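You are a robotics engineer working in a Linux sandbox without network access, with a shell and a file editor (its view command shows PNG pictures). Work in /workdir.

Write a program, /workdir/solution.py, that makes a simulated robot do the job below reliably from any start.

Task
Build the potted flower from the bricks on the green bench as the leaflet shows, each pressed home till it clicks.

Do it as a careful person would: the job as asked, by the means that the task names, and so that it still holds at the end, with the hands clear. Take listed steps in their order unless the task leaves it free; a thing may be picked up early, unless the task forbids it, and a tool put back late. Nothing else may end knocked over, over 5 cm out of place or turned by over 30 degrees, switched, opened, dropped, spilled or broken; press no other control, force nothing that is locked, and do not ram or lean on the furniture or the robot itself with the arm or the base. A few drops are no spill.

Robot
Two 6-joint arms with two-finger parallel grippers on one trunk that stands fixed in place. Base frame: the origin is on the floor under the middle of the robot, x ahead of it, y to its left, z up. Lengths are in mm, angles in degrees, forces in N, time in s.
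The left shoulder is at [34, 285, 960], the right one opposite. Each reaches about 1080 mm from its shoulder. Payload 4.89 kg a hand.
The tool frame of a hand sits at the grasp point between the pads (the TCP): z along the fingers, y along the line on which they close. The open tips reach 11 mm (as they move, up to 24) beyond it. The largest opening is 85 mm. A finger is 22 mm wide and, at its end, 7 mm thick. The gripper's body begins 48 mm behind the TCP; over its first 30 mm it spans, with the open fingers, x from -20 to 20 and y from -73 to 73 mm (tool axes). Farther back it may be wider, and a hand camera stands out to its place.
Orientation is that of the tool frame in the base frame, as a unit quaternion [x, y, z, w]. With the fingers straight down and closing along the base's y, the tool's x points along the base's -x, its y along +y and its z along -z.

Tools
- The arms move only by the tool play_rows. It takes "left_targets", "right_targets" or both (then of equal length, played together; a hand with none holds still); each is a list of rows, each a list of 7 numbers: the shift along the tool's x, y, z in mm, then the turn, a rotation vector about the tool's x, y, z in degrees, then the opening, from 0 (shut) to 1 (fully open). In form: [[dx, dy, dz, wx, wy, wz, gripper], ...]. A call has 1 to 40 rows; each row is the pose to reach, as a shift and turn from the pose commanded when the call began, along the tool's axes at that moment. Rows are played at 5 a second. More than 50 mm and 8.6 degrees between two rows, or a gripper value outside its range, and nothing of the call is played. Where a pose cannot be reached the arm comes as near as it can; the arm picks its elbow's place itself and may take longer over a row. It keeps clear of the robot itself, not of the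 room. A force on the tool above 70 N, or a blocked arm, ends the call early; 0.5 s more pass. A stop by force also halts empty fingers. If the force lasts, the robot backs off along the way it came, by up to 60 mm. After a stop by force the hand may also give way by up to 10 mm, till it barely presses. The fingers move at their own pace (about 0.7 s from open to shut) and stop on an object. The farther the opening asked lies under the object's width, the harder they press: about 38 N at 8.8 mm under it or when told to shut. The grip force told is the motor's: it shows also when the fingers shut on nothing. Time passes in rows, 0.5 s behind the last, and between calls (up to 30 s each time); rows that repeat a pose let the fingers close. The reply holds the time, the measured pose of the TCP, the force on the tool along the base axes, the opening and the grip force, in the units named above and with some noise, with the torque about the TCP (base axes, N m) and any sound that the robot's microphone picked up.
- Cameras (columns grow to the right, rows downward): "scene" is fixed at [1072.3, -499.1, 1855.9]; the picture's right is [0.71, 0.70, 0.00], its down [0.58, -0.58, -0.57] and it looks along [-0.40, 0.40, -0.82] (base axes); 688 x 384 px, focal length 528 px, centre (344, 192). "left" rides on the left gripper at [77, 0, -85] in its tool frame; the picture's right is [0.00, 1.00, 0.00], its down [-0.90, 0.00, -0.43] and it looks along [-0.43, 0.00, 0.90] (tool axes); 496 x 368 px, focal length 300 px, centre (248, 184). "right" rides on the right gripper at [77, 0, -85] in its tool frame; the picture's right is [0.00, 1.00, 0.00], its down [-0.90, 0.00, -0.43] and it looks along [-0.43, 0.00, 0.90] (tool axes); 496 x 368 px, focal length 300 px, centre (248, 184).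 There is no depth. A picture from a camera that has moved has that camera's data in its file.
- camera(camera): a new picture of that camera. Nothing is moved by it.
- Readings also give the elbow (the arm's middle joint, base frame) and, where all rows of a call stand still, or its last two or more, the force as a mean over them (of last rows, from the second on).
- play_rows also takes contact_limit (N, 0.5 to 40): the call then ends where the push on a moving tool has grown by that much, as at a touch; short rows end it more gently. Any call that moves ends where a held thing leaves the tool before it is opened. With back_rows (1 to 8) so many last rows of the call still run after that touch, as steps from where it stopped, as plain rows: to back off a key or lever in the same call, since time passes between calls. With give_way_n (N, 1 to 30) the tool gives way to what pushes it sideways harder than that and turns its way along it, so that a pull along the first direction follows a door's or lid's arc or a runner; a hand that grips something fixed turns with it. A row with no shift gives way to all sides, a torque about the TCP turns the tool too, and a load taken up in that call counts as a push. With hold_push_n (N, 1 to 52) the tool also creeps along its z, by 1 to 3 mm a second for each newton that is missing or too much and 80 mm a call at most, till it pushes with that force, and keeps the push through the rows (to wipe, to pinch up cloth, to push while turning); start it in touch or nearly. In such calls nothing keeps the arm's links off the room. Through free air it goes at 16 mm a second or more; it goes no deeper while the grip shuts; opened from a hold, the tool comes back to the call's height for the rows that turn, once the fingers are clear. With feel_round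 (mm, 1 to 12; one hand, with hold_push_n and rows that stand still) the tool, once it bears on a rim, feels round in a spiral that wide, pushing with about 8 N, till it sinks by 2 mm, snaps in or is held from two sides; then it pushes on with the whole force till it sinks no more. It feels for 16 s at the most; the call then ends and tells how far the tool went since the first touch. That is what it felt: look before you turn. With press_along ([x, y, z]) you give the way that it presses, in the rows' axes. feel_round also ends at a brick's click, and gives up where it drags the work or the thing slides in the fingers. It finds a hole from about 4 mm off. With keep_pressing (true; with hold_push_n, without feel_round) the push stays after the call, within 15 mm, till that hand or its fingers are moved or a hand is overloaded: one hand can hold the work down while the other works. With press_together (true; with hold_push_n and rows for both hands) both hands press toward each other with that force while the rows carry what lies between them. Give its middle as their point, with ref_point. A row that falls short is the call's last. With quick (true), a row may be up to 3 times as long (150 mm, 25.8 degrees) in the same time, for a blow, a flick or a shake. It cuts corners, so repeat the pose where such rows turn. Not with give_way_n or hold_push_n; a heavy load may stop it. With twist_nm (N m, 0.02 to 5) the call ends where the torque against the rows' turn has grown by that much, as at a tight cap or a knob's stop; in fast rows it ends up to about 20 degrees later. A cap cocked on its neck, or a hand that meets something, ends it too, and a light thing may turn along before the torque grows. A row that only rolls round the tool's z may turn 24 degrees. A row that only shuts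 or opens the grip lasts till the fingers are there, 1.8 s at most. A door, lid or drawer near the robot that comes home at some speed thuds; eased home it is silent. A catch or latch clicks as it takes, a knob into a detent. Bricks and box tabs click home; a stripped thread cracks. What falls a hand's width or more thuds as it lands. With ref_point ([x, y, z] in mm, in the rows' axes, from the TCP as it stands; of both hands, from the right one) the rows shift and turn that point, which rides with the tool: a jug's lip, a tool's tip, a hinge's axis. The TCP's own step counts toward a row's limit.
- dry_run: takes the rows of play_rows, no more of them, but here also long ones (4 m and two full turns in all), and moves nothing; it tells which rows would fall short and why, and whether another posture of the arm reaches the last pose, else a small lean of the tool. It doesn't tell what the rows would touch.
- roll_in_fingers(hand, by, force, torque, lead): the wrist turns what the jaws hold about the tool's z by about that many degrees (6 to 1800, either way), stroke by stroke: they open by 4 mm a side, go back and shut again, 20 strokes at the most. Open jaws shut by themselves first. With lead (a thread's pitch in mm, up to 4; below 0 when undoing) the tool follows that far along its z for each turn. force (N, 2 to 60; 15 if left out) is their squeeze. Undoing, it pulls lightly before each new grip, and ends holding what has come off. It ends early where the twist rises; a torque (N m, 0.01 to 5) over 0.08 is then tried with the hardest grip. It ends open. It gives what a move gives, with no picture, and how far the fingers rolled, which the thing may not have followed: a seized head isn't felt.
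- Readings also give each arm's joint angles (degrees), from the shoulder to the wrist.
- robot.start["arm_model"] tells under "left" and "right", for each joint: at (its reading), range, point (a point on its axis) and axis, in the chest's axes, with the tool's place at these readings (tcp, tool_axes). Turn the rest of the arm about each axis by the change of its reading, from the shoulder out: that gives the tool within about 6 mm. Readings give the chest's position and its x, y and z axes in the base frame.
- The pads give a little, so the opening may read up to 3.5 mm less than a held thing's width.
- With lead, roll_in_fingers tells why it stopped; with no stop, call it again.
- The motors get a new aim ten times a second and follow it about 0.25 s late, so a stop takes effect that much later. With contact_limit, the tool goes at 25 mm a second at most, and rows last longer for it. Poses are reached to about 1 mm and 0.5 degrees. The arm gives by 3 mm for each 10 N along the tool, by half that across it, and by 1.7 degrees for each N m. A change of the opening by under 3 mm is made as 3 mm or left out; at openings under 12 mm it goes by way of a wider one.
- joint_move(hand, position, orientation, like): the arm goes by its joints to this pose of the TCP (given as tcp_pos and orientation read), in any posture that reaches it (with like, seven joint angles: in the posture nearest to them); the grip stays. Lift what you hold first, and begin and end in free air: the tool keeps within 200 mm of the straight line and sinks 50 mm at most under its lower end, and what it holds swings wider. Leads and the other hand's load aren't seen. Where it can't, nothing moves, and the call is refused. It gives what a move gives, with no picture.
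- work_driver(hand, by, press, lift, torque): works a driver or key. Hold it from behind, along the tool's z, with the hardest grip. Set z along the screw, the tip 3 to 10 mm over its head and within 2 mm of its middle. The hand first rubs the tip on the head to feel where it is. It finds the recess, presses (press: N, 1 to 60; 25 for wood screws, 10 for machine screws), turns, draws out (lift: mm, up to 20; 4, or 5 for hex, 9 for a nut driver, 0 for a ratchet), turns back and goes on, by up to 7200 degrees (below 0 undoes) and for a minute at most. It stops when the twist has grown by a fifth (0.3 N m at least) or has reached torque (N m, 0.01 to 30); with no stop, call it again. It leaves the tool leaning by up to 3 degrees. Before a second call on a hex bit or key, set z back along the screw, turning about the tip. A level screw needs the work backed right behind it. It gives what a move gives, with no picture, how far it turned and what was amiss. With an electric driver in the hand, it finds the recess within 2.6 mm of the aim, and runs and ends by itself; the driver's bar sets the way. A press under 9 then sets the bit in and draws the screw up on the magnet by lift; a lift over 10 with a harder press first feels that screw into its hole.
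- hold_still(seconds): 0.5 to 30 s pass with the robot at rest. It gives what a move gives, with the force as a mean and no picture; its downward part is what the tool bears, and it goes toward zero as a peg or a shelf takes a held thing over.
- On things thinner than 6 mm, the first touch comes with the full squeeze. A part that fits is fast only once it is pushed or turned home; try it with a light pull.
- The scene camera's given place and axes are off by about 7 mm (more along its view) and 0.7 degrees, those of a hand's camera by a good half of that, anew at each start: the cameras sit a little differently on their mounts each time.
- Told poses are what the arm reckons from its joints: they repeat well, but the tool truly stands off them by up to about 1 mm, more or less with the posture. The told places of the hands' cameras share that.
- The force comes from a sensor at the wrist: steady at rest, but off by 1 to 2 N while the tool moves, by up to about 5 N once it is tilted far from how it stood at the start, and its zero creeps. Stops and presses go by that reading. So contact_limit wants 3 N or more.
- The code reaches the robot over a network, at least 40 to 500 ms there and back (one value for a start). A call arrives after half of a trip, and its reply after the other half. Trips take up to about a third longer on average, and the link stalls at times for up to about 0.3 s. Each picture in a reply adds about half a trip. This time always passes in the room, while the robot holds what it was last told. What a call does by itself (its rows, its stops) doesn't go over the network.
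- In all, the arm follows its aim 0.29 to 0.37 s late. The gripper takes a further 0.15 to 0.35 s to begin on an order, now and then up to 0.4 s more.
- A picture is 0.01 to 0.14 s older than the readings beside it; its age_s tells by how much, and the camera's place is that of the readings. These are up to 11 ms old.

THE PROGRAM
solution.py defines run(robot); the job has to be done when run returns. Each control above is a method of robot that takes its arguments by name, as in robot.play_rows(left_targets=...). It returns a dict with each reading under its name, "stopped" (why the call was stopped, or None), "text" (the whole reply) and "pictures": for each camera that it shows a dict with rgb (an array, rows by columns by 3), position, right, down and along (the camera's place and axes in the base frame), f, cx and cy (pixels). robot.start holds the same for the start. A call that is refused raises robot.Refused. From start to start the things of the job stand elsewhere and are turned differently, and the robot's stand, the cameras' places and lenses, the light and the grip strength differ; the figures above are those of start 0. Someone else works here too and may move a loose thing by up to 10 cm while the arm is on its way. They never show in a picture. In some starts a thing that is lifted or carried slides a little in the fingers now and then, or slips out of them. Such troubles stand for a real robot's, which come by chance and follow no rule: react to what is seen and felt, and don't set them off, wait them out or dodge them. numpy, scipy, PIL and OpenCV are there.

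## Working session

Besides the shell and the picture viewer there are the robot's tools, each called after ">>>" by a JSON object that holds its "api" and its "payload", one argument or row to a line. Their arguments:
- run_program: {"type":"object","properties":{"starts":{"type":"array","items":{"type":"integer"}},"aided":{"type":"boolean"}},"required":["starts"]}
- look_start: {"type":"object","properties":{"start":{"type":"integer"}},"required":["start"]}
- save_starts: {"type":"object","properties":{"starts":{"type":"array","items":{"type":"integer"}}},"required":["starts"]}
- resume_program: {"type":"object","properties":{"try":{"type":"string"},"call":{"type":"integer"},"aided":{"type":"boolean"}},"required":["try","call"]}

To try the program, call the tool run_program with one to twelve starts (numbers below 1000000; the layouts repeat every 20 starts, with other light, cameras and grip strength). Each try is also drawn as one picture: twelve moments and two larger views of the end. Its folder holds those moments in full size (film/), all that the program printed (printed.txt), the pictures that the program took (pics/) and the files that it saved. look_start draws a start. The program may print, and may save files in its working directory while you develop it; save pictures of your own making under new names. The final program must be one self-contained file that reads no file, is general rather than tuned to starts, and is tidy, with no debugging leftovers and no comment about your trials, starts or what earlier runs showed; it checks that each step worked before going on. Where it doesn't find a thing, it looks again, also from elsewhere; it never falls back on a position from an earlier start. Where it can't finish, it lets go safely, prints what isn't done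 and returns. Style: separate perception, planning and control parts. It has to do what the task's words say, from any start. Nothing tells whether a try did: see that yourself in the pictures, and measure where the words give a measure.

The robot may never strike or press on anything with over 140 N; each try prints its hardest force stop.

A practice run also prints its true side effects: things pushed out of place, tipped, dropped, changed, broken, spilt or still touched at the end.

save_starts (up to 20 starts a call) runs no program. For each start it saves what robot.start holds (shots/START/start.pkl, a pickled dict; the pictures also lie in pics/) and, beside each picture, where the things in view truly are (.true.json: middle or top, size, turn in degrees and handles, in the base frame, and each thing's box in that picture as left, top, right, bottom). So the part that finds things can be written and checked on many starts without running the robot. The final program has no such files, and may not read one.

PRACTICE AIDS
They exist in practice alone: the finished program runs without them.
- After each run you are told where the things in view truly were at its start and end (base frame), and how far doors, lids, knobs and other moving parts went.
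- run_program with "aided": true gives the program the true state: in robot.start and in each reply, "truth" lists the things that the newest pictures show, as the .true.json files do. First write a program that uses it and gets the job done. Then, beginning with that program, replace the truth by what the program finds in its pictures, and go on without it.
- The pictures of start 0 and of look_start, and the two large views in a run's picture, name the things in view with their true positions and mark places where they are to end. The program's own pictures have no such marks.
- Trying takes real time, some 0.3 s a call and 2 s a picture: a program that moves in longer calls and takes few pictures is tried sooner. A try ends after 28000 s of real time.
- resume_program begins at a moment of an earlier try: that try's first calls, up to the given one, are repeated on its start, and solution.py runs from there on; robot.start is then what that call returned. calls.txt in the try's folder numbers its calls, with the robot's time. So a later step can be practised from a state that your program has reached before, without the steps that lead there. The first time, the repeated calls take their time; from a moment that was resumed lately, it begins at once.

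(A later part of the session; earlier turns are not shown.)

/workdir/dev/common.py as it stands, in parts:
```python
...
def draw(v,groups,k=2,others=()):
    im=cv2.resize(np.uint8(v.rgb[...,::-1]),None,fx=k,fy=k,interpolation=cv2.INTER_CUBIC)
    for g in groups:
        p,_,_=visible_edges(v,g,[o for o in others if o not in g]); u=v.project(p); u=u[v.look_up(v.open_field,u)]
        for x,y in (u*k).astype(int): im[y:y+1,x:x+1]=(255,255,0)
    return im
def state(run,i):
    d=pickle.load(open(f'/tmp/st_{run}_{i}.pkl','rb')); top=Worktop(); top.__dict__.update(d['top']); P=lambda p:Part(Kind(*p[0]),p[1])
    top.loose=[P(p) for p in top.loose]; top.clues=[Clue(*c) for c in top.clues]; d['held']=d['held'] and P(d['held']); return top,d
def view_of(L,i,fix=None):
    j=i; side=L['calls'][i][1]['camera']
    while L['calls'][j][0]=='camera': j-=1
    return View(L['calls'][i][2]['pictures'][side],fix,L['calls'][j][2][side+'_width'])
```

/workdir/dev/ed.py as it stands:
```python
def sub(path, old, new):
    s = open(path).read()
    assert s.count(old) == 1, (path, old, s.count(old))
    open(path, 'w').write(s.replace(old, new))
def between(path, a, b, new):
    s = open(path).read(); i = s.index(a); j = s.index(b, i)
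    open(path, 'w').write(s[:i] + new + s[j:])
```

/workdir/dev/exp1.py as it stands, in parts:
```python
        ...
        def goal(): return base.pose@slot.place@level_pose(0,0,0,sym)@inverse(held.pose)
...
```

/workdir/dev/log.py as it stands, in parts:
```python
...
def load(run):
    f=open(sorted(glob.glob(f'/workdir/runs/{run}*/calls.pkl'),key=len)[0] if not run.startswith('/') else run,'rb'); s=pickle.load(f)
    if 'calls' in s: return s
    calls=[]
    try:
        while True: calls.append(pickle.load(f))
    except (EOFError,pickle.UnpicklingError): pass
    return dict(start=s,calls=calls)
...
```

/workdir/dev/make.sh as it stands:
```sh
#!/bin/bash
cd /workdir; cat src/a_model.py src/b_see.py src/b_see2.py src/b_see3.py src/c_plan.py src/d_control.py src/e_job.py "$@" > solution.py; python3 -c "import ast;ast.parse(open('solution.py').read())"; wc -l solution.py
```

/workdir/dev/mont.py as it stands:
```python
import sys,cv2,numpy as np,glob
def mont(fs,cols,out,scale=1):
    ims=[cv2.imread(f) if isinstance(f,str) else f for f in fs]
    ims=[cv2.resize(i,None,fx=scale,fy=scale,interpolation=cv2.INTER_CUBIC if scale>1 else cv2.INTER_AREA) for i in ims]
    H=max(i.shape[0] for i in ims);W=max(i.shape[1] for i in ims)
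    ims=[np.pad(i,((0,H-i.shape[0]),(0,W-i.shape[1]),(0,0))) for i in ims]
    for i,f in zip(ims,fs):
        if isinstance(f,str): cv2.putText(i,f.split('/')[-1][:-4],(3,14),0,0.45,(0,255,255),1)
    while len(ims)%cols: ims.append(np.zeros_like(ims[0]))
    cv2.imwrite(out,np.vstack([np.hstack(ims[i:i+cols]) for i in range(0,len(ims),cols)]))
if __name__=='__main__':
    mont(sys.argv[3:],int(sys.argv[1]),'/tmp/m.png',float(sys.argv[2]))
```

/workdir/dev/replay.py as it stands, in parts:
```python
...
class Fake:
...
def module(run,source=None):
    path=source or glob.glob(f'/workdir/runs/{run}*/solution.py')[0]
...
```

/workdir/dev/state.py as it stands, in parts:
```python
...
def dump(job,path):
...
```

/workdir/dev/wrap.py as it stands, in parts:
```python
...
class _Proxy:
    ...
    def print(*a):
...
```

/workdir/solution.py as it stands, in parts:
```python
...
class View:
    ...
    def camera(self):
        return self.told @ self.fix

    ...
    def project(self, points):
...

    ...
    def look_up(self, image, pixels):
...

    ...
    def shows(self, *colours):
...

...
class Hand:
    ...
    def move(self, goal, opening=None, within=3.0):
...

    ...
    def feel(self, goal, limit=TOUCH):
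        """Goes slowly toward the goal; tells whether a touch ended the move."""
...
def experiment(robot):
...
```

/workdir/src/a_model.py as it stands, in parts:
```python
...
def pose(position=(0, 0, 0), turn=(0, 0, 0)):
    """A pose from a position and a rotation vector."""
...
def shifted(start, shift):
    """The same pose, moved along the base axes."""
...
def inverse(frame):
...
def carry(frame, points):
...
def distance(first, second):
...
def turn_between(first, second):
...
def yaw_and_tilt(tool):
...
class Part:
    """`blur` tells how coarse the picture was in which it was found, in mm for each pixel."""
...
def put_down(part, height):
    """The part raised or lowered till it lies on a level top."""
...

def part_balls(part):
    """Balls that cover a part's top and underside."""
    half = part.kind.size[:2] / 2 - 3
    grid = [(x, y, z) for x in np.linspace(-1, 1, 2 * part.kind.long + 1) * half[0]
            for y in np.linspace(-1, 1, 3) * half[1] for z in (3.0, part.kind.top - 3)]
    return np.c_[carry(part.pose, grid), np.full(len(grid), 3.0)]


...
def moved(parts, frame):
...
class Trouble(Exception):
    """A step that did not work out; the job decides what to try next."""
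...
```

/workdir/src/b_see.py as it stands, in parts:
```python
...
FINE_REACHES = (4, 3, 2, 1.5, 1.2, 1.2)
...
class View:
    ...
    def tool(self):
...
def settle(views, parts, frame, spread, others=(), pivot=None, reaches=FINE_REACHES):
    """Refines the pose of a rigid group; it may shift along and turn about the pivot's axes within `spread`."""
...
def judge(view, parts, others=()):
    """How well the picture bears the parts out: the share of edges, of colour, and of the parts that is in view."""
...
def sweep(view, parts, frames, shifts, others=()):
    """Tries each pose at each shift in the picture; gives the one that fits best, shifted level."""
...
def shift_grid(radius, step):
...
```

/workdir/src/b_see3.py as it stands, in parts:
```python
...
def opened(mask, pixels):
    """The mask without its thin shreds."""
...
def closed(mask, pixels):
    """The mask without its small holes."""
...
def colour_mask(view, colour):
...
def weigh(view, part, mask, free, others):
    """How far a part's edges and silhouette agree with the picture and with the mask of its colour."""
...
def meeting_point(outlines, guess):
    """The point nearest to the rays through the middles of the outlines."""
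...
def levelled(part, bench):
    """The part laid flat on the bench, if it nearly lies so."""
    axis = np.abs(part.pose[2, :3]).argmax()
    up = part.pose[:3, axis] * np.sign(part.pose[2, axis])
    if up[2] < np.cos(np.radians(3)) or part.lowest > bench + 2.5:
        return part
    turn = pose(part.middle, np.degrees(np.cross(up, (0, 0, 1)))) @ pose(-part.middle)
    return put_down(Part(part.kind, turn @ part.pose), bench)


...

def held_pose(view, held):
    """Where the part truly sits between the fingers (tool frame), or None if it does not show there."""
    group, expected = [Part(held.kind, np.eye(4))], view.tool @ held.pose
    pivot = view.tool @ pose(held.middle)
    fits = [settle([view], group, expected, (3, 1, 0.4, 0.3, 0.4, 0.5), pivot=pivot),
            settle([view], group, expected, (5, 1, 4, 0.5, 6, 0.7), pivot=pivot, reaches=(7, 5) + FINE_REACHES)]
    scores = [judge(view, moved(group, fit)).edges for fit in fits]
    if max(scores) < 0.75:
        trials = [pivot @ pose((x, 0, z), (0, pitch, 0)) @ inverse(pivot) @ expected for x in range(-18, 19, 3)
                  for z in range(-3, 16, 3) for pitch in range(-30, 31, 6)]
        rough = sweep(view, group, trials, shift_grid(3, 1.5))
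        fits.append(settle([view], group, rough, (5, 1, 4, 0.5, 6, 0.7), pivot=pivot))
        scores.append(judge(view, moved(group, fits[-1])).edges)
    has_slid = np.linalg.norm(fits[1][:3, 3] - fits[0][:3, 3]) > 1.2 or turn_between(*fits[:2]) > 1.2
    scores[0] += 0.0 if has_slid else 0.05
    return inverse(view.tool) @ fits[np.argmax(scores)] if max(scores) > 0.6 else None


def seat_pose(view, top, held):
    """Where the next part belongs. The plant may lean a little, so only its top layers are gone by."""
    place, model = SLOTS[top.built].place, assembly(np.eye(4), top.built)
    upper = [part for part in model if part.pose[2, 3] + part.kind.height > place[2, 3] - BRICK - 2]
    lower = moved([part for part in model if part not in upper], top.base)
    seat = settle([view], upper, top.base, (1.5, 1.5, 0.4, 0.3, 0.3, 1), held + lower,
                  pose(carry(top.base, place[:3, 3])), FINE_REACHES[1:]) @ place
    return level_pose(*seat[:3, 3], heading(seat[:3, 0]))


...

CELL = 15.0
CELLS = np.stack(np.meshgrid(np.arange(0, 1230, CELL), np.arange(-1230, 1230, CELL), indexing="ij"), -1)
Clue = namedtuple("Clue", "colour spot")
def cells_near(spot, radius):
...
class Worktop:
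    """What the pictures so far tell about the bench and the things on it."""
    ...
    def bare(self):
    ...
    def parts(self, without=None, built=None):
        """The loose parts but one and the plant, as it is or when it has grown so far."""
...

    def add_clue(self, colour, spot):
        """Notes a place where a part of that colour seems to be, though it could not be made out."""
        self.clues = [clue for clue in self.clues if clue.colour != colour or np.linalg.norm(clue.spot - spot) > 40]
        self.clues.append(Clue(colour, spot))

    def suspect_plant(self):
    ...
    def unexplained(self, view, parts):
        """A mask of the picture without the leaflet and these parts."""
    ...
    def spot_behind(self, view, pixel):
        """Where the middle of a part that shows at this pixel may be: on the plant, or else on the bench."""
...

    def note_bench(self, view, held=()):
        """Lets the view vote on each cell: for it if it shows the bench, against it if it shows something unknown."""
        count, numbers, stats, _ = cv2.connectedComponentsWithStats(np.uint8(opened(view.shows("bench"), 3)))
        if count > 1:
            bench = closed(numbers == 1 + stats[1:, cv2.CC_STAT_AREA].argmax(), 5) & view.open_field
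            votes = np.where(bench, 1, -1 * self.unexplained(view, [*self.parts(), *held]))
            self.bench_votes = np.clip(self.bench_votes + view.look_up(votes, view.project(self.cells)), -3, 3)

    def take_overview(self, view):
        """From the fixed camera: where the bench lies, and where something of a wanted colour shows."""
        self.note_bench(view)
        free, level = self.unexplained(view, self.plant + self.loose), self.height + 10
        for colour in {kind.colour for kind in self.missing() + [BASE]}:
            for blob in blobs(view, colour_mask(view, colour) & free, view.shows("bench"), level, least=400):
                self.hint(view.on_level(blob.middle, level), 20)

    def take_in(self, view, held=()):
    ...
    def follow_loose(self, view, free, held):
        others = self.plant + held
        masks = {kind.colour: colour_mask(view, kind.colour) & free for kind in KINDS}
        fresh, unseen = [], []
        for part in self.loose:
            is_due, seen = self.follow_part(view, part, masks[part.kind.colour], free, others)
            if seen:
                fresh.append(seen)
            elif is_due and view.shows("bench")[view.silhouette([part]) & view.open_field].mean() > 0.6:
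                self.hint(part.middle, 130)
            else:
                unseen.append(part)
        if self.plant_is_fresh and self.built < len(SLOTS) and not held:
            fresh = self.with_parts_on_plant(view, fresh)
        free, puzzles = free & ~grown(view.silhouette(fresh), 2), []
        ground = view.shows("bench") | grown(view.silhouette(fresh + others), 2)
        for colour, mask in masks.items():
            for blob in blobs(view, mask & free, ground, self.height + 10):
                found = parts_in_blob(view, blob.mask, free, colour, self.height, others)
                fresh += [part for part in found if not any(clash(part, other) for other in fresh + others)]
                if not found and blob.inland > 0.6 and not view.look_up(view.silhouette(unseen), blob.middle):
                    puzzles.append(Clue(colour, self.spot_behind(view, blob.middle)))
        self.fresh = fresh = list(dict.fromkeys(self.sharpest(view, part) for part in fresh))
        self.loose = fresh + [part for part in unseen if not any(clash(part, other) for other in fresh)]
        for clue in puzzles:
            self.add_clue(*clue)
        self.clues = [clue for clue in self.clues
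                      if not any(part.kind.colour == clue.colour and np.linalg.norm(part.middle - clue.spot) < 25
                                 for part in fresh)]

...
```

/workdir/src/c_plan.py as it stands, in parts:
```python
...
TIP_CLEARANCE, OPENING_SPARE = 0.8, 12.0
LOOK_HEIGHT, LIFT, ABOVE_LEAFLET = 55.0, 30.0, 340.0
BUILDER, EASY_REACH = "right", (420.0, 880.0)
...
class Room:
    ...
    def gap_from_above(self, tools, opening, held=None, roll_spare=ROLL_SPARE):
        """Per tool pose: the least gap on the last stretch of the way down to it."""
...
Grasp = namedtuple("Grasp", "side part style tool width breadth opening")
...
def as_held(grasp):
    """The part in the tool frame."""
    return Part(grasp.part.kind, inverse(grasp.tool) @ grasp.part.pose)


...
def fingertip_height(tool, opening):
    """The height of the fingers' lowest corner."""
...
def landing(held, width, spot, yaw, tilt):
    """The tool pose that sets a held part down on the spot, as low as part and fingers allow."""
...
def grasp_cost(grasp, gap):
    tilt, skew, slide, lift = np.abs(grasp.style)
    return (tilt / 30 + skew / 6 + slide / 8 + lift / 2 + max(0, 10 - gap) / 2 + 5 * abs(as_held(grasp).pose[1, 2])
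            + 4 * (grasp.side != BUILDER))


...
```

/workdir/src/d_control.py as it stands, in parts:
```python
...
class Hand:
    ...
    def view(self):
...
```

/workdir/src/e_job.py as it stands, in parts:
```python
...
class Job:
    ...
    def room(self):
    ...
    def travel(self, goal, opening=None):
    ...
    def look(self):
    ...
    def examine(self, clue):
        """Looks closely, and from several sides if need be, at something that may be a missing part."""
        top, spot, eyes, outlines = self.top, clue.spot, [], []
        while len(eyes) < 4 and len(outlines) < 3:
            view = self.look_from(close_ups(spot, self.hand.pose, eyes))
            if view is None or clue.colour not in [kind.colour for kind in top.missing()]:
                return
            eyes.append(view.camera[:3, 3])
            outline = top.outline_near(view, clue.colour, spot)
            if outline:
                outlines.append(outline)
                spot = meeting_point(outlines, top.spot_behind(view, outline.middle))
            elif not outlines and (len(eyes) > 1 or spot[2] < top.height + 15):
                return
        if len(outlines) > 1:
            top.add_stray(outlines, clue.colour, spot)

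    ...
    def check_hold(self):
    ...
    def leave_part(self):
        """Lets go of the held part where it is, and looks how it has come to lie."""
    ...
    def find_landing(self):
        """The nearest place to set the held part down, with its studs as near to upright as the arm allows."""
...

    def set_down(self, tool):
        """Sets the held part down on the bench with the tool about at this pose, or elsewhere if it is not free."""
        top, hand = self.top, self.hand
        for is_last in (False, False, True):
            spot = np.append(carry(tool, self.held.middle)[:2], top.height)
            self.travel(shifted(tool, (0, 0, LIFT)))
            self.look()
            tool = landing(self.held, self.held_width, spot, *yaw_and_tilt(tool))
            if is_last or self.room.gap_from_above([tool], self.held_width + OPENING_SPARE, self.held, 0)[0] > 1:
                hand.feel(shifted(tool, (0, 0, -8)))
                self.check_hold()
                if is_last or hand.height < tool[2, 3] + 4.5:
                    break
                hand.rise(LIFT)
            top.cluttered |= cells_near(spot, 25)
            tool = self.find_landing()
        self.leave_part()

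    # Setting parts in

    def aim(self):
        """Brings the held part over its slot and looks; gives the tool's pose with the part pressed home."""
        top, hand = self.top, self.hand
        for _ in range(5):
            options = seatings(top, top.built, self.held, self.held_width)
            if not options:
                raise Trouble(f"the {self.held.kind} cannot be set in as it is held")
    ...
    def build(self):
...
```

```bash
cd /workdir; cat dev/state.py; cat dev/show2.py; python3 dev/show2.py 3 1.3 016_start10:86 020_start29:59 021_start22:107,223,555 021_start23:491 021_start24:67
```

```text
"""state.py RUN STOP... : replays a run with its own source and pickles the worktop at those calls to /tmp/st_RUN_STOP.pkl"""
import sys,os; sys.path.insert(0,'/workdir/dev')
from replay import *
def dump(job,path):
    t=job.top; P=lambda p:(tuple(p.kind),p.pose)
    d={k:v for k,v in t.__dict__.items() if k not in('loose','fresh','clues')}
    d.update(loose=[P(p) for p in t.loose],clues=[tuple(c) for c in t.clues])
    pickle.dump(dict(top=d,held=job.held and P(job.held),width=job.held_width,hand=job.hand.pose,side=job.hand.side,opening=job.hand.opening,fix=job.hands['right'].camera_fix,failed=job.failed_grasps),open(path,'wb'))
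if __name__=='__main__':
    run=sys.argv[1]; stops=sorted(map(int,sys.argv[2:])); L=load(run); m=module(run,f'/workdir/runs/{run}/solution.py'); m.print=lambda *a:None
    class F(Fake):
        def __getattr__(s,n):
            if s.i in stops: dump(job,f'/tmp/st_{run}_{s.i}.pkl')
            return Fake.__getattr__(s,n)
    f=F(L,stops[-1]); code=open(f'/workdir/runs/{run}/solution.py').read()
    if 'deliberate drops' in code:
        m._run=lambda r:None; exec(code.split('# ---- development logger: deliberate drops')[1],m.__dict__); m.experiment(f)
    job=m.Job(f)
    try: job.build()
    except Diverged as e: print(e)
"""show2.py cols scale RUN:i,j,k RUN:i ... -> /tmp/m.png"""
import sys,cv2,numpy as np
sys.path.insert(0,'/workdir/dev')
from log import load
from mont import mont
ims=[]
for a in sys.argv[3:]:
    run,idx=a.split(':'); L=load(run)
    for i in map(int,idx.split(',')):
        while L['calls'][i][0]!='camera' or 'scene' in L['calls'][i][2]['pictures']: i+=1
        p=list(L['calls'][i][2]['pictures'].values())[0]; im=np.ascontiguousarray(np.uint8(p['rgb'])[...,::-1]); cv2.putText(im,f'{run[-2:]}:{i}',(3,18),0,0.7,(0,255,255),2); ims.append(im)
mont(ims,int(sys.argv[1]),'/tmp/m.png',float(sys.argv[2]))
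```

View /tmp/m.png

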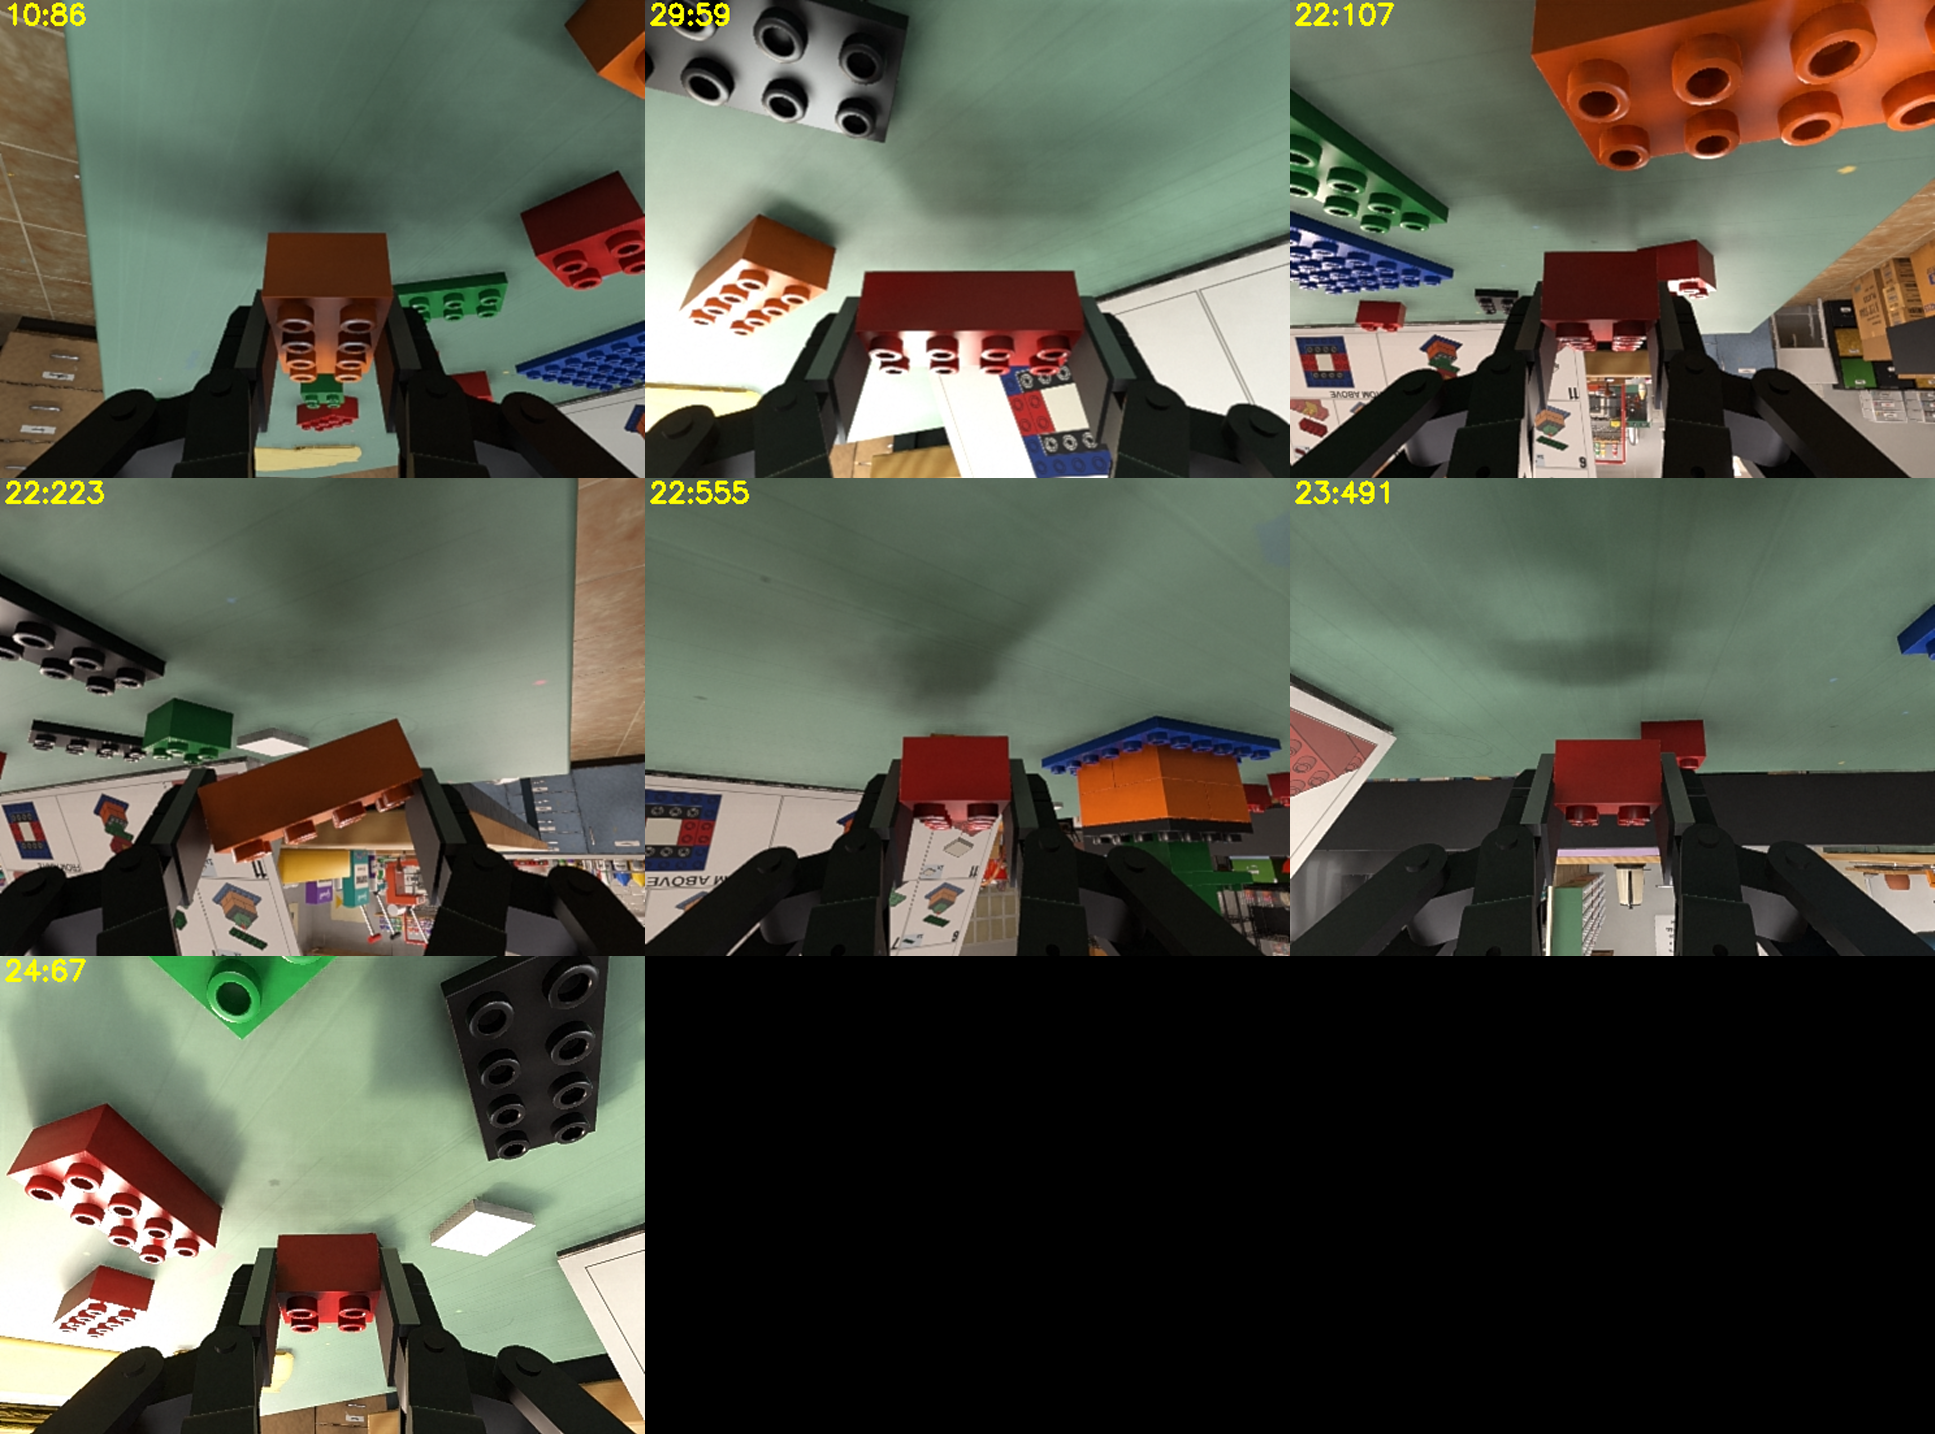

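```bash
cd /workdir; export OMP_NUM_THREADS=1; (timeout 550 python3 dev/state.py 016_start10 86 & timeout 550 python3 dev/state.py 021_start24 67; wait; timeout 400 python3 dev/state.py 020_start29 59 & timeout 400 python3 dev/state.py 021_start22 107; wait) 2>&1 | tail -5; ls /tmp/st_*
```

```text
end at 67
end at 86
end at 59
end at 107
/tmp/st_012_start13_35.pkl
/tmp/st_012_start13_373.pkl
/tmp/st_012_start13_93.pkl
/tmp/st_012_start19_336.pkl
/tmp/st_012_start19_452.pkl
/tmp/st_012_start2_431.pkl
/tmp/st_012_start2_437.pkl
/tmp/st_012_start2_465.pkl
/tmp/st_012_start2_489.pkl
/tmp/st_014_start13_159.pkl
/tmp/st_014_start13_44.pkl
/tmp/st_014_start13_48.pkl
/tmp/st_015_start13_100.pkl
/tmp/st_015_start13_140.pkl
/tmp/st_015_start13_396.pkl
/tmp/st_015_start13_432.pkl
/tmp/st_015_start13_54.pkl
/tmp/st_016_start10_86.pkl
/tmp/st_020_start22_461.pkl
/tmp/st_020_start22_974.pkl
/tmp/st_020_start23_319.pkl
/tmp/st_020_start23_464.pkl
/tmp/st_020_start25_108.pkl
/tmp/st_020_start25_709.pkl
/tmp/st_020_start26_280.pkl
/tmp/st_020_start26_88.pkl
/tmp/st_020_start26_920.pkl
/tmp/st_020_start29_388.pkl
/tmp/st_020_start29_59.pkl
/tmp/st_020_start29_76.pkl
/tmp/st_021_start22_107.pkl
/tmp/st_021_start24_108.pkl
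/tmp/st_021_start24_138.pkl
/tmp/st_021_start24_266.pkl
/tmp/st_021_start24_31.pkl
/tmp/st_021_start24_67.pkl
```

```bash
cd /workdir; cat > dev/t_held.py <<'E'
import sys; sys.path.insert(0,'/workdir/dev')
from common import *
from log import load
ims=[]
for run,i in (('016_start10',86),('020_start29',59),('021_start22',107),('021_start24',67)):
    top,d=state(run,i); L=load(run); v=view_of(L,i,d['fix']); held=d['held']
    f=held_pose(v,held); exp=moved([held],v.tool)
    print(run,held.middle,Part(held.kind,f).middle if f is not None else None, f is not None and turn_between(f,held.pose), judge(v,exp), f is not None and judge(v,[Part(held.kind,v.tool@f)]))
    ims.append(draw(v,[exp])[250:600,250:750]); 
    ims.append(draw(v,[[Part(held.kind,v.tool@f)]] if f is not None else [])[250:600,250:750])
mont(ims,4,'/tmp/m.png',1)
E
OMP_NUM_THREADS=1 python3 dev/t_held.py
```

```text
016_start10 [-0.25  0.   20.02] [-12.87   0.45  34.1 ] 27.00979254906429 Match(edges=np.float32(0.30161726), colour=np.float64(0.9285714285714286), seen=np.float64(0.6879432624113475), pattern=np.float64(0.3669389818535476)) Match(edges=np.float32(0.6293464), colour=np.float64(1.0), seen=np.float64(0.6126760563380281), pattern=np.float64(0.6310953412737165))
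020_start29 [-0.25  0.   14.55] [-3.43  1.18 32.01] 21.998214834101912 Match(edges=np.float32(0.2454246), colour=np.float64(0.9545454545454546), seen=np.float64(0.8522727272727273), pattern=np.float64(0.34077409313571067)) Match(edges=np.float32(0.8436576), colour=np.float64(0.8666666666666667), seen=np.float64(0.8888888888888888), pattern=np.float32(0.0))
021_start22 [ 0.78  0.   21.23] [ 3.8  -0.35 27.18] 11.299731225509259 Match(edges=np.float32(0.65242994), colour=np.float64(1.0), seen=np.float64(0.7642585551330798), pattern=np.float64(0.601367999980976)) Match(edges=np.float32(0.8705373), colour=np.float64(1.0), seen=np.float64(0.6590909090909091), pattern=np.float32(0.0))
021_start24 [-0.25  0.   20.02] [-2.5  -0.57 31.63] 28.332267783652707 Match(edges=np.float32(0.33129925), colour=np.float64(0.6666666666666666), seen=np.float64(0.7142857142857143), pattern=np.float64(0.5103211836381392)) Match(edges=np.float32(0.6838142), colour=np.float64(0.2222222222222222), seen=np.float64(0.6375), pattern=np.float32(0.0))
```

View /tmp/m.png

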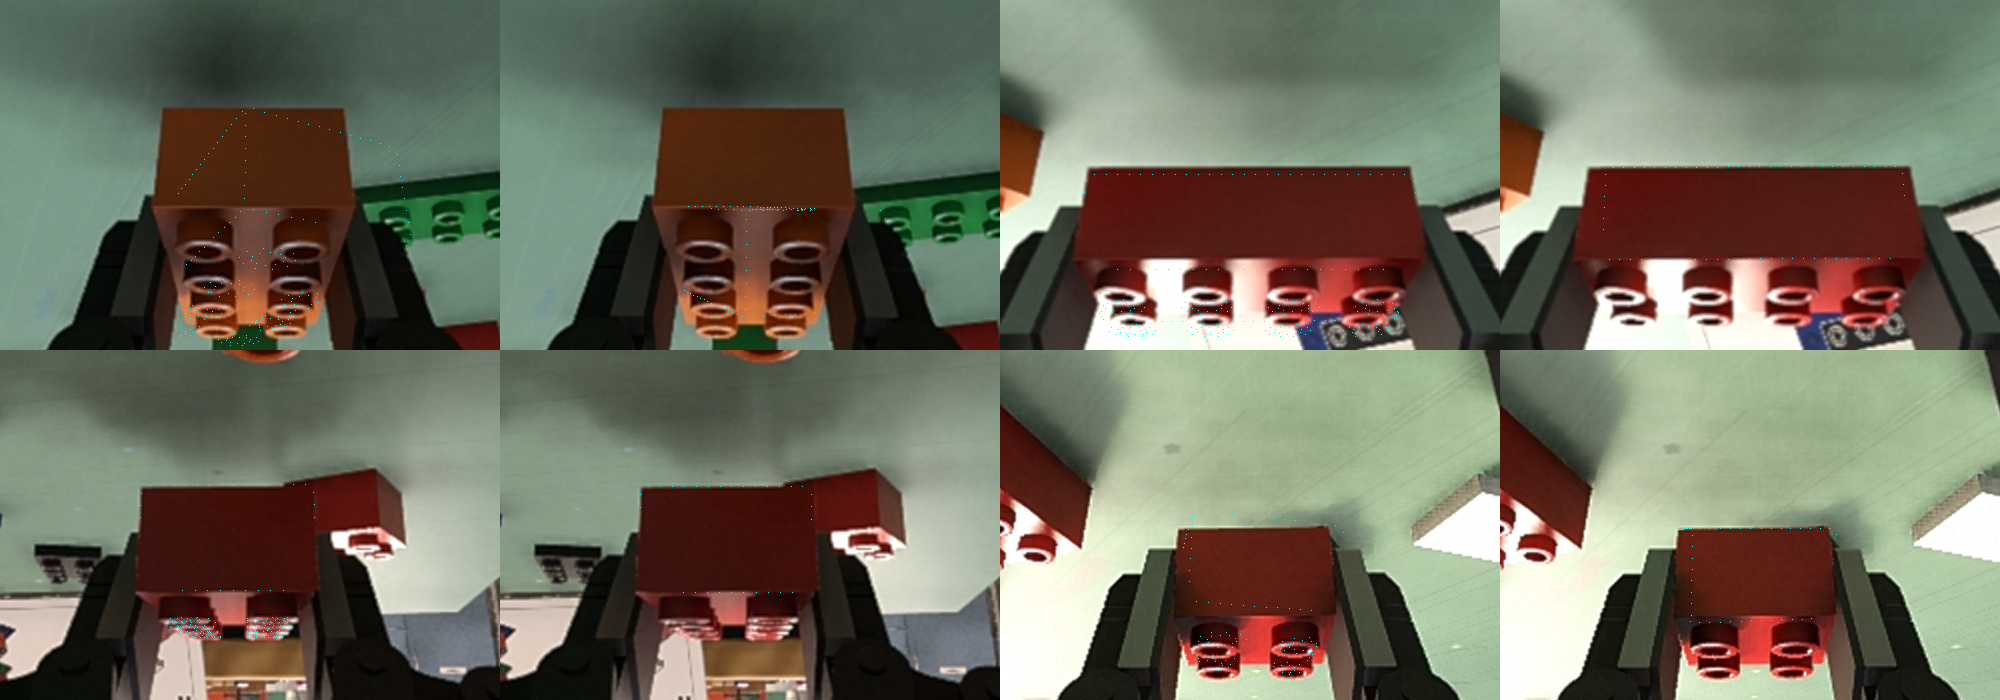

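```bash
cd /workdir; cat > /tmp/e1.py <<'E'
import sys; sys.path.insert(0,'/workdir/dev')
from ed import *
between('src/b_see3.py','def held_pose(view, held):','def seat_pose(','''def held_pose(view, held):
    """Where the part truly sits between the fingers (tool frame), or None if it does not show there."""
    group, expected, mask = [Part(held.kind, np.eye(4))], view.tool @ held.pose, colour_mask(view, held.kind.colour)
    pivot, sliding = view.tool @ pose(held.middle), (5, 1, 4, 0.5, 6, 0.7)

    def fit(guess, spread, reaches=FINE_REACHES):
        part = Part(held.kind, settle([view], group, guess, spread, pivot=pivot, reaches=reaches))
        return weigh(view, part, mask, view.open_field, ())

    def search(pitch):
        trials = [pivot @ pose((x, 0, z), (0, pitch, 0)) @ inverse(pivot) @ expected
                  for x in range(-18, 19, 3) for z in range(-6, 16, 3)]
        return fit(sweep(view, group, trials, shift_grid(3, 1.5)), sliding)

    firm, loose = fit(expected, (3, 1, 0.4, 0.3, 0.4, 0.5)), fit(expected, sliding, (7, 5) + FINE_REACHES)
    has_slid = distance(firm.part.pose, loose.part.pose) > 1.2 or turn_between(firm.part.pose, loose.part.pose) > 1.2
    best = loose if loose.edges > firm.edges + (0.0 if has_slid else 0.05) else firm
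    if max(firm.edges, loose.edges) < 0.75:
        fits = [search(pitch) for pitch in range(-30, 31, 6)]
        best = max([best, *(other for other in fits if other.covered > best.covered - 0.03)], key=merit)
    return inverse(view.tool) @ best.part.pose if best.edges > 0.55 else None


''')
sub('src/c_plan.py','''    """The part in the tool frame."""
    return Part(grasp.part.kind, inverse(grasp.tool) @ grasp.part.pose)
''','''    """The part in the tool frame, once the closing fingers have turned it square to their pads."""
    part = moved([grasp.part], inverse(grasp.tool))[0]
    line = max((*part.pose[:3, :2].T, *-part.pose[:3, :2].T), key=itemgetter(1))
    return moved([part], pose(part.middle, np.degrees(np.cross(line, (0, 1, 0)))) @ pose(-part.middle))[0]
''')
sub('src/c_plan.py','''    return (tilt / 30 + skew / 6 + slide / 8 + lift / 2 + max(0, 10 - gap) / 2 + 5 * abs(as_held(grasp).pose[1, 2])
            + 4 * (grasp.side != BUILDER))''','''    slant = abs(grasp.tool[:3, 1] @ grasp.part.pose[:3, 2])
    return tilt / 30 + skew / 6 + slide / 8 + lift / 2 + max(0, 10 - gap) / 2 + 5 * slant + 4 * (grasp.side != BUILDER)''')
E
python3 /tmp/e1.py; cat > dev/t_held.py <<'E'
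import sys; sys.path.insert(0,'/workdir/dev')
from common import *
from log import load
ims=[]
for run,i in (('016_start10',86),('020_start29',59),('021_start22',107),('021_start24',67)):
    top,d=state(run,i); L=load(run); v=view_of(L,i,d['fix']); held=d['held']
    held=as_held(Grasp('right',held,None,np.eye(4),0,0,0)); t=time.time()
    f=held_pose(v,held); exp=moved([held],v.tool)
    print(run,round(time.time()-t,1),held.middle,Part(held.kind,f).middle if f is not None else None, f is not None and turn_between(f,held.pose), np.array(judge(v,exp)), f is not None and np.array(judge(v,[Part(held.kind,v.tool@f)])))
    ims.append(draw(v,[exp],3)[400:850,400:1100]); 
    ims.append(draw(v,[[Part(held.kind,v.tool@f)]] if f is not None else [],3)[400:850,400:1100])
mont(ims,2,'/tmp/m.png',1)
E
sed -i 's/im\[y:y+1,x:x+1\]=(255,255,0)/im[y:y+2,x:x+2]=(255,255,0)/' dev/common.py; OMP_NUM_THREADS=1 python3 dev/t_held.py
```

```text
016_start10 0.1 [-0.25  0.   20.02] [ 2.23 -0.06 19.28] 0.6859044934856808 [0.3  1.   0.77 0.29] [0.9  1.   0.76 0.84]
020_start29 1.2 [-0.25  0.   14.55] [ 0.02 -0.   16.93] 0.6523711708604986 [0.25 0.95 0.85 0.34] [0.84 0.82 0.85 0.79]
021_start22 1.2 [ 0.78  0.   21.23] [ 0.45 -0.08 21.27] 0.03355166240659581 [0.65 1.   0.76 0.6 ] [0.7  0.96 0.76 0.56]
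021_start24 0.0 [-0.25  0.   20.02] [-3.65  0.07 21.66] 0.27978964739153933 [0.27 0.55 0.72 0.35] [0.87 0.58 0.72 0.85]
```

View /tmp/m.png

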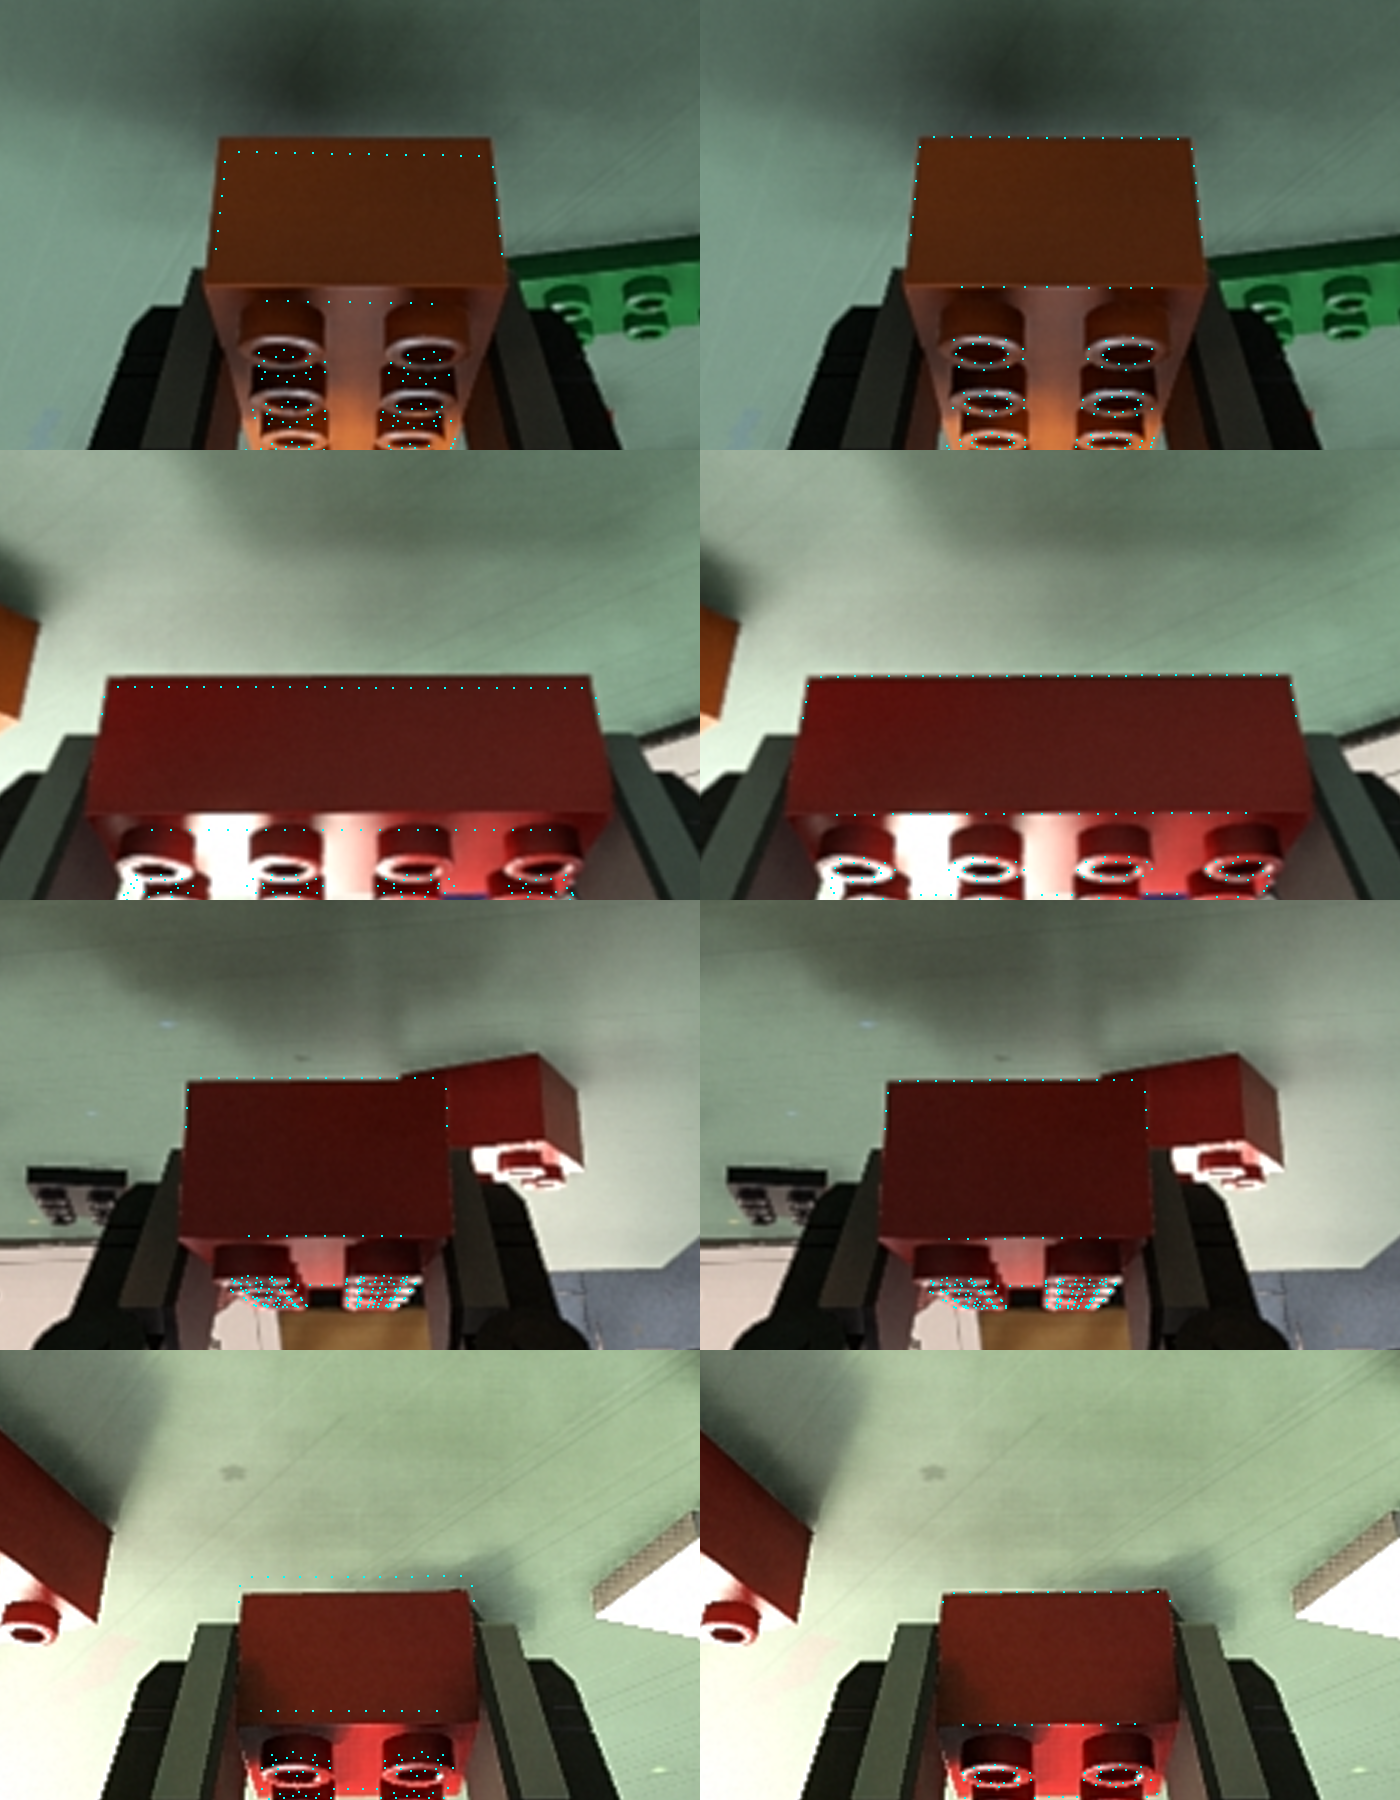

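```bash
cd /workdir; cat dev/replay.py; cat > dev/c_held.py <<'E'
"""collects held_pose inputs/results and every hand view's bench-map inputs from replays"""
import sys,os; sys.path.insert(0,'/workdir/dev')
from replay import *
for run in sys.argv[1:]:
    L=load(run); m=module(run,f'/workdir/runs/{run}/solution.py'); m.print=lambda *a:None; out=[]; views=[]
    f=Fake(L,len(L['calls'])); code=open(f'/workdir/runs/{run}/solution.py').read()
    if 'deliberate drops' in code:
        m._run=lambda r:None; exec(code.split('# ---- development logger: deliberate drops')[1],m.__dict__); m.experiment(f)
    old=m.held_pose
    def hp(view,held,old=old):
        r=old(view,held); out.append((f.i,view.picture,view.fix,view.opening,tuple(held.kind),held.pose,r)); return r
    m.held_pose=hp
    nb=m.Worktop.note_bench
    def note(self,view,held=(),nb=nb):
        nb(self,view,held)
        views.append((f.i,view.picture,None if view.doubt>2 else view.fix,view.opening,self.height,self.leaflet,[(tuple(p.kind),p.pose) for p in [*self.parts(),*held]],self.bench_votes.astype('int8')))
    m.Worktop.note_bench=note
    job=m.Job(f)
    try: job.build()
    except Exception as e: print(run,type(e).__name__,e)
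    pickle.dump(out,open(f'/tmp/held_{run}.pkl','wb')); pickle.dump(views,open(f'/tmp/views_{run}.pkl','wb')); print(run,len(out),len(views),flush=True)
E
export OMP_NUM_THREADS=1; (python3 dev/c_held.py 021_start24 016_start10 016_start4 017_start15 > /tmp/ch1.txt 2>&1 &) ; (python3 dev/c_held.py 021_start22 016_start12 017_start21 021_start27 > /tmp/ch2.txt 2>&1 &)
cat > /tmp/e2.py <<'E'
import sys; sys.path.insert(0,'/workdir/dev')
from ed import *
sub('src/b_see3.py','if best.edges > 0.55 else None','if best.edges > 0.6 else None')
sub('src/a_model.py','''def part_balls(part):''','''def squared(part, direction, goal):
    """The part turned about its middle by the least turn that brings a direction onto the goal."""
    turn = np.cross(direction, goal) / np.sinc(np.arccos(min(direction @ goal, 1.0)) / np.pi)
    return Part(part.kind, pose(part.middle, np.degrees(turn)) @ pose(-part.middle) @ part.pose)


def part_balls(part):''')
sub('src/c_plan.py','''    line = max((*part.pose[:3, :2].T, *-part.pose[:3, :2].T), key=itemgetter(1))
    return moved([part], pose(part.middle, np.degrees(np.cross(line, (0, 1, 0)))) @ pose(-part.middle))[0]
''','''    return squared(part, max((*part.pose[:3, :2].T, *-part.pose[:3, :2].T), key=itemgetter(1)), (0, 1, 0))
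''')
sub('src/b_see3.py','''    turn = pose(part.middle, np.degrees(np.cross(up, (0, 0, 1)))) @ pose(-part.middle)
    return put_down(Part(part.kind, turn @ part.pose), bench)
''','''    return put_down(squared(part, up, (0, 0, 1)), bench)
''')
between('src/b_see3.py','    def note_bench(self, view, held=()):','    def take_overview(','''    def note_bench(self, view, held=()):
        """Lets the view vote on each cell: for it if it shows the bench, against it if it shows something unknown.

        Furniture farther off may have the bench's colour, so a hand's camera has a say only where it looks
        down steeply, and only a patch that goes on from the known bench counts.
        """
        eye, pixels = view.camera[:3, 3], view.project(self.cells)
        within = cells_near(eye, np.inf if view.opening is None else STEEP_VIEW * (eye[2] - self.height))
        patches = cv2.connectedComponents(np.uint8(opened(view.shows("bench"), 3)))[1]
        met = view.look_up(patches, pixels)[within & (self.bare | ~self.bare.any())]
        if met.any():
            bench = closed(patches == np.bincount(met[met > 0]).argmax(), 5) & view.open_field
            votes = np.where(bench, 1, -1 * self.unexplained(view, [*self.parts(), *held]))
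            self.bench_votes = np.clip(self.bench_votes + within * view.look_up(votes, pixels), -3, 3)

''')
sub('src/b_see3.py','CELL = 15.0\n','CELL, STEEP_VIEW = 15.0, 1.0\n')
sub('src/b_see3.py','''    def add_clue(self, colour, spot):
        """Notes a place where a part of that colour seems to be, though it could not be made out."""
        self.clues = [clue for clue in self.clues if clue.colour != colour or np.linalg.norm(clue.spot - spot) > 40]
        self.clues.append(Clue(colour, spot))
''','''    def is_over_bench(self, spot):
        return spot[2] > self.height - 30 and (cells_near(spot, 80) & self.bare).any()

    def add_clue(self, colour, spot):
        """Notes a place where a part of that colour seems to be, though it could not be made out."""
        self.clues = [clue for clue in self.clues if clue.colour != colour or np.linalg.norm(clue.spot - spot) > 40]
        self.clues.append(Clue(colour, spot))
''')
sub('src/b_see3.py','''        for clue in puzzles:
            self.add_clue(*clue)
''','''        for clue in puzzles:
            if self.is_over_bench(clue.spot):
                self.add_clue(*clue)
''')
sub('src/e_job.py','''                spot = meeting_point(outlines, top.spot_behind(view, outline.middle))
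            elif not outlines and (len(eyes) > 1 or spot[2] < top.height + 15):
                return
''','''                spot = meeting_point(outlines, top.spot_behind(view, outline.middle))
            if not top.is_over_bench(spot) or not outlines and (len(eyes) > 1 or spot[2] < top.height + 15):
                return
''')
between('src/e_job.py','    def set_down(self, tool):','    # Setting parts in','''    def set_down(self, tool):
        """Sets the held part down on the bench with the tool about at this pose, or elsewhere if it is not free."""
        top, hand = self.top, self.hand
        for is_last in (False, False, True):
            spot = np.append(carry(tool, self.held.middle)[:2], top.height)
            self.travel(shifted(tool, (0, 0, LIFT)))
            self.look()
            tool = landing(self.held, self.held_width, spot, *yaw_and_tilt(tool))
            if is_last or self.room.gap_from_above([tool], self.held_width + OPENING_SPARE, self.held, 0)[0] > 1:
                is_borne = hand.feel(shifted(tool, (0, 0, top.height - fingertip_height(tool, self.held_width) - 8)))
                self.check_hold()
                if is_borne and (is_last or hand.height < tool[2, 3] + 4.5):
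                    return self.leave_part()
                hand.move(shifted(tool, (0, 0, LIFT + max(0.0, hand.height - tool[2, 3]))))
            top.cluttered |= cells_near(spot, 25)
            tool = self.find_landing()
        raise Trouble(f"the {self.held.kind} finds no bench under it")

''')
E
python3 /tmp/e2.py; sleep 500; cat /tmp/ch1.txt /tmp/ch2.txt
```

```text
"""replay(run, source=None): runs a solution against a logged run as long as the calls agree."""
import sys,pickle,glob,time,numpy as np
sys.path.insert(0,'/workdir/dev')
from log import load,line
class Diverged(BaseException): pass
class Fake:
    class Refused(Exception): pass
    def __init__(s,L,stop=None): s.start=L['start']; s.calls=L['calls']; s.i=0; s.stop=stop
    def __getattr__(s,n):
        def g(**kw):
            if s.i>=len(s.calls) or s.i==s.stop: raise Diverged(f'end at {s.i}')
            name,k,r=s.calls[s.i]
            if name!=n or set(k)!=set(kw): raise Diverged(f'call {s.i}: {n} {list(kw)} vs {name} {list(k)}')
            for key in k:
                if 'targets' in key and np.abs(np.array(k[key][-1])-kw[key][-1]).max()>3: raise Diverged(f'call {s.i}: {kw[key][-1]} vs {k[key][-1]}')
            s.i+=1
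            if 'refused' in r: raise s.Refused(r['refused'])
            return r
        return g
def module(run,source=None):
    path=source or glob.glob(f'/workdir/runs/{run}*/solution.py')[0]
    code=open(path).read().split('# ---- development logger')[0]
    import types; m=types.ModuleType('sol'); sys.modules['sol']=m; exec(compile(code,path,'exec'),m.__dict__); return m
021_start24 Trouble the orange 2x4 brick of step 3 could not be set in
021_start24 12 294
016_start10 21 83
016_start4 18 82
017_start15 18 77
021_start22 31 152
016_start12 32 94
017_start21 31 101
021_start27 21 111
```

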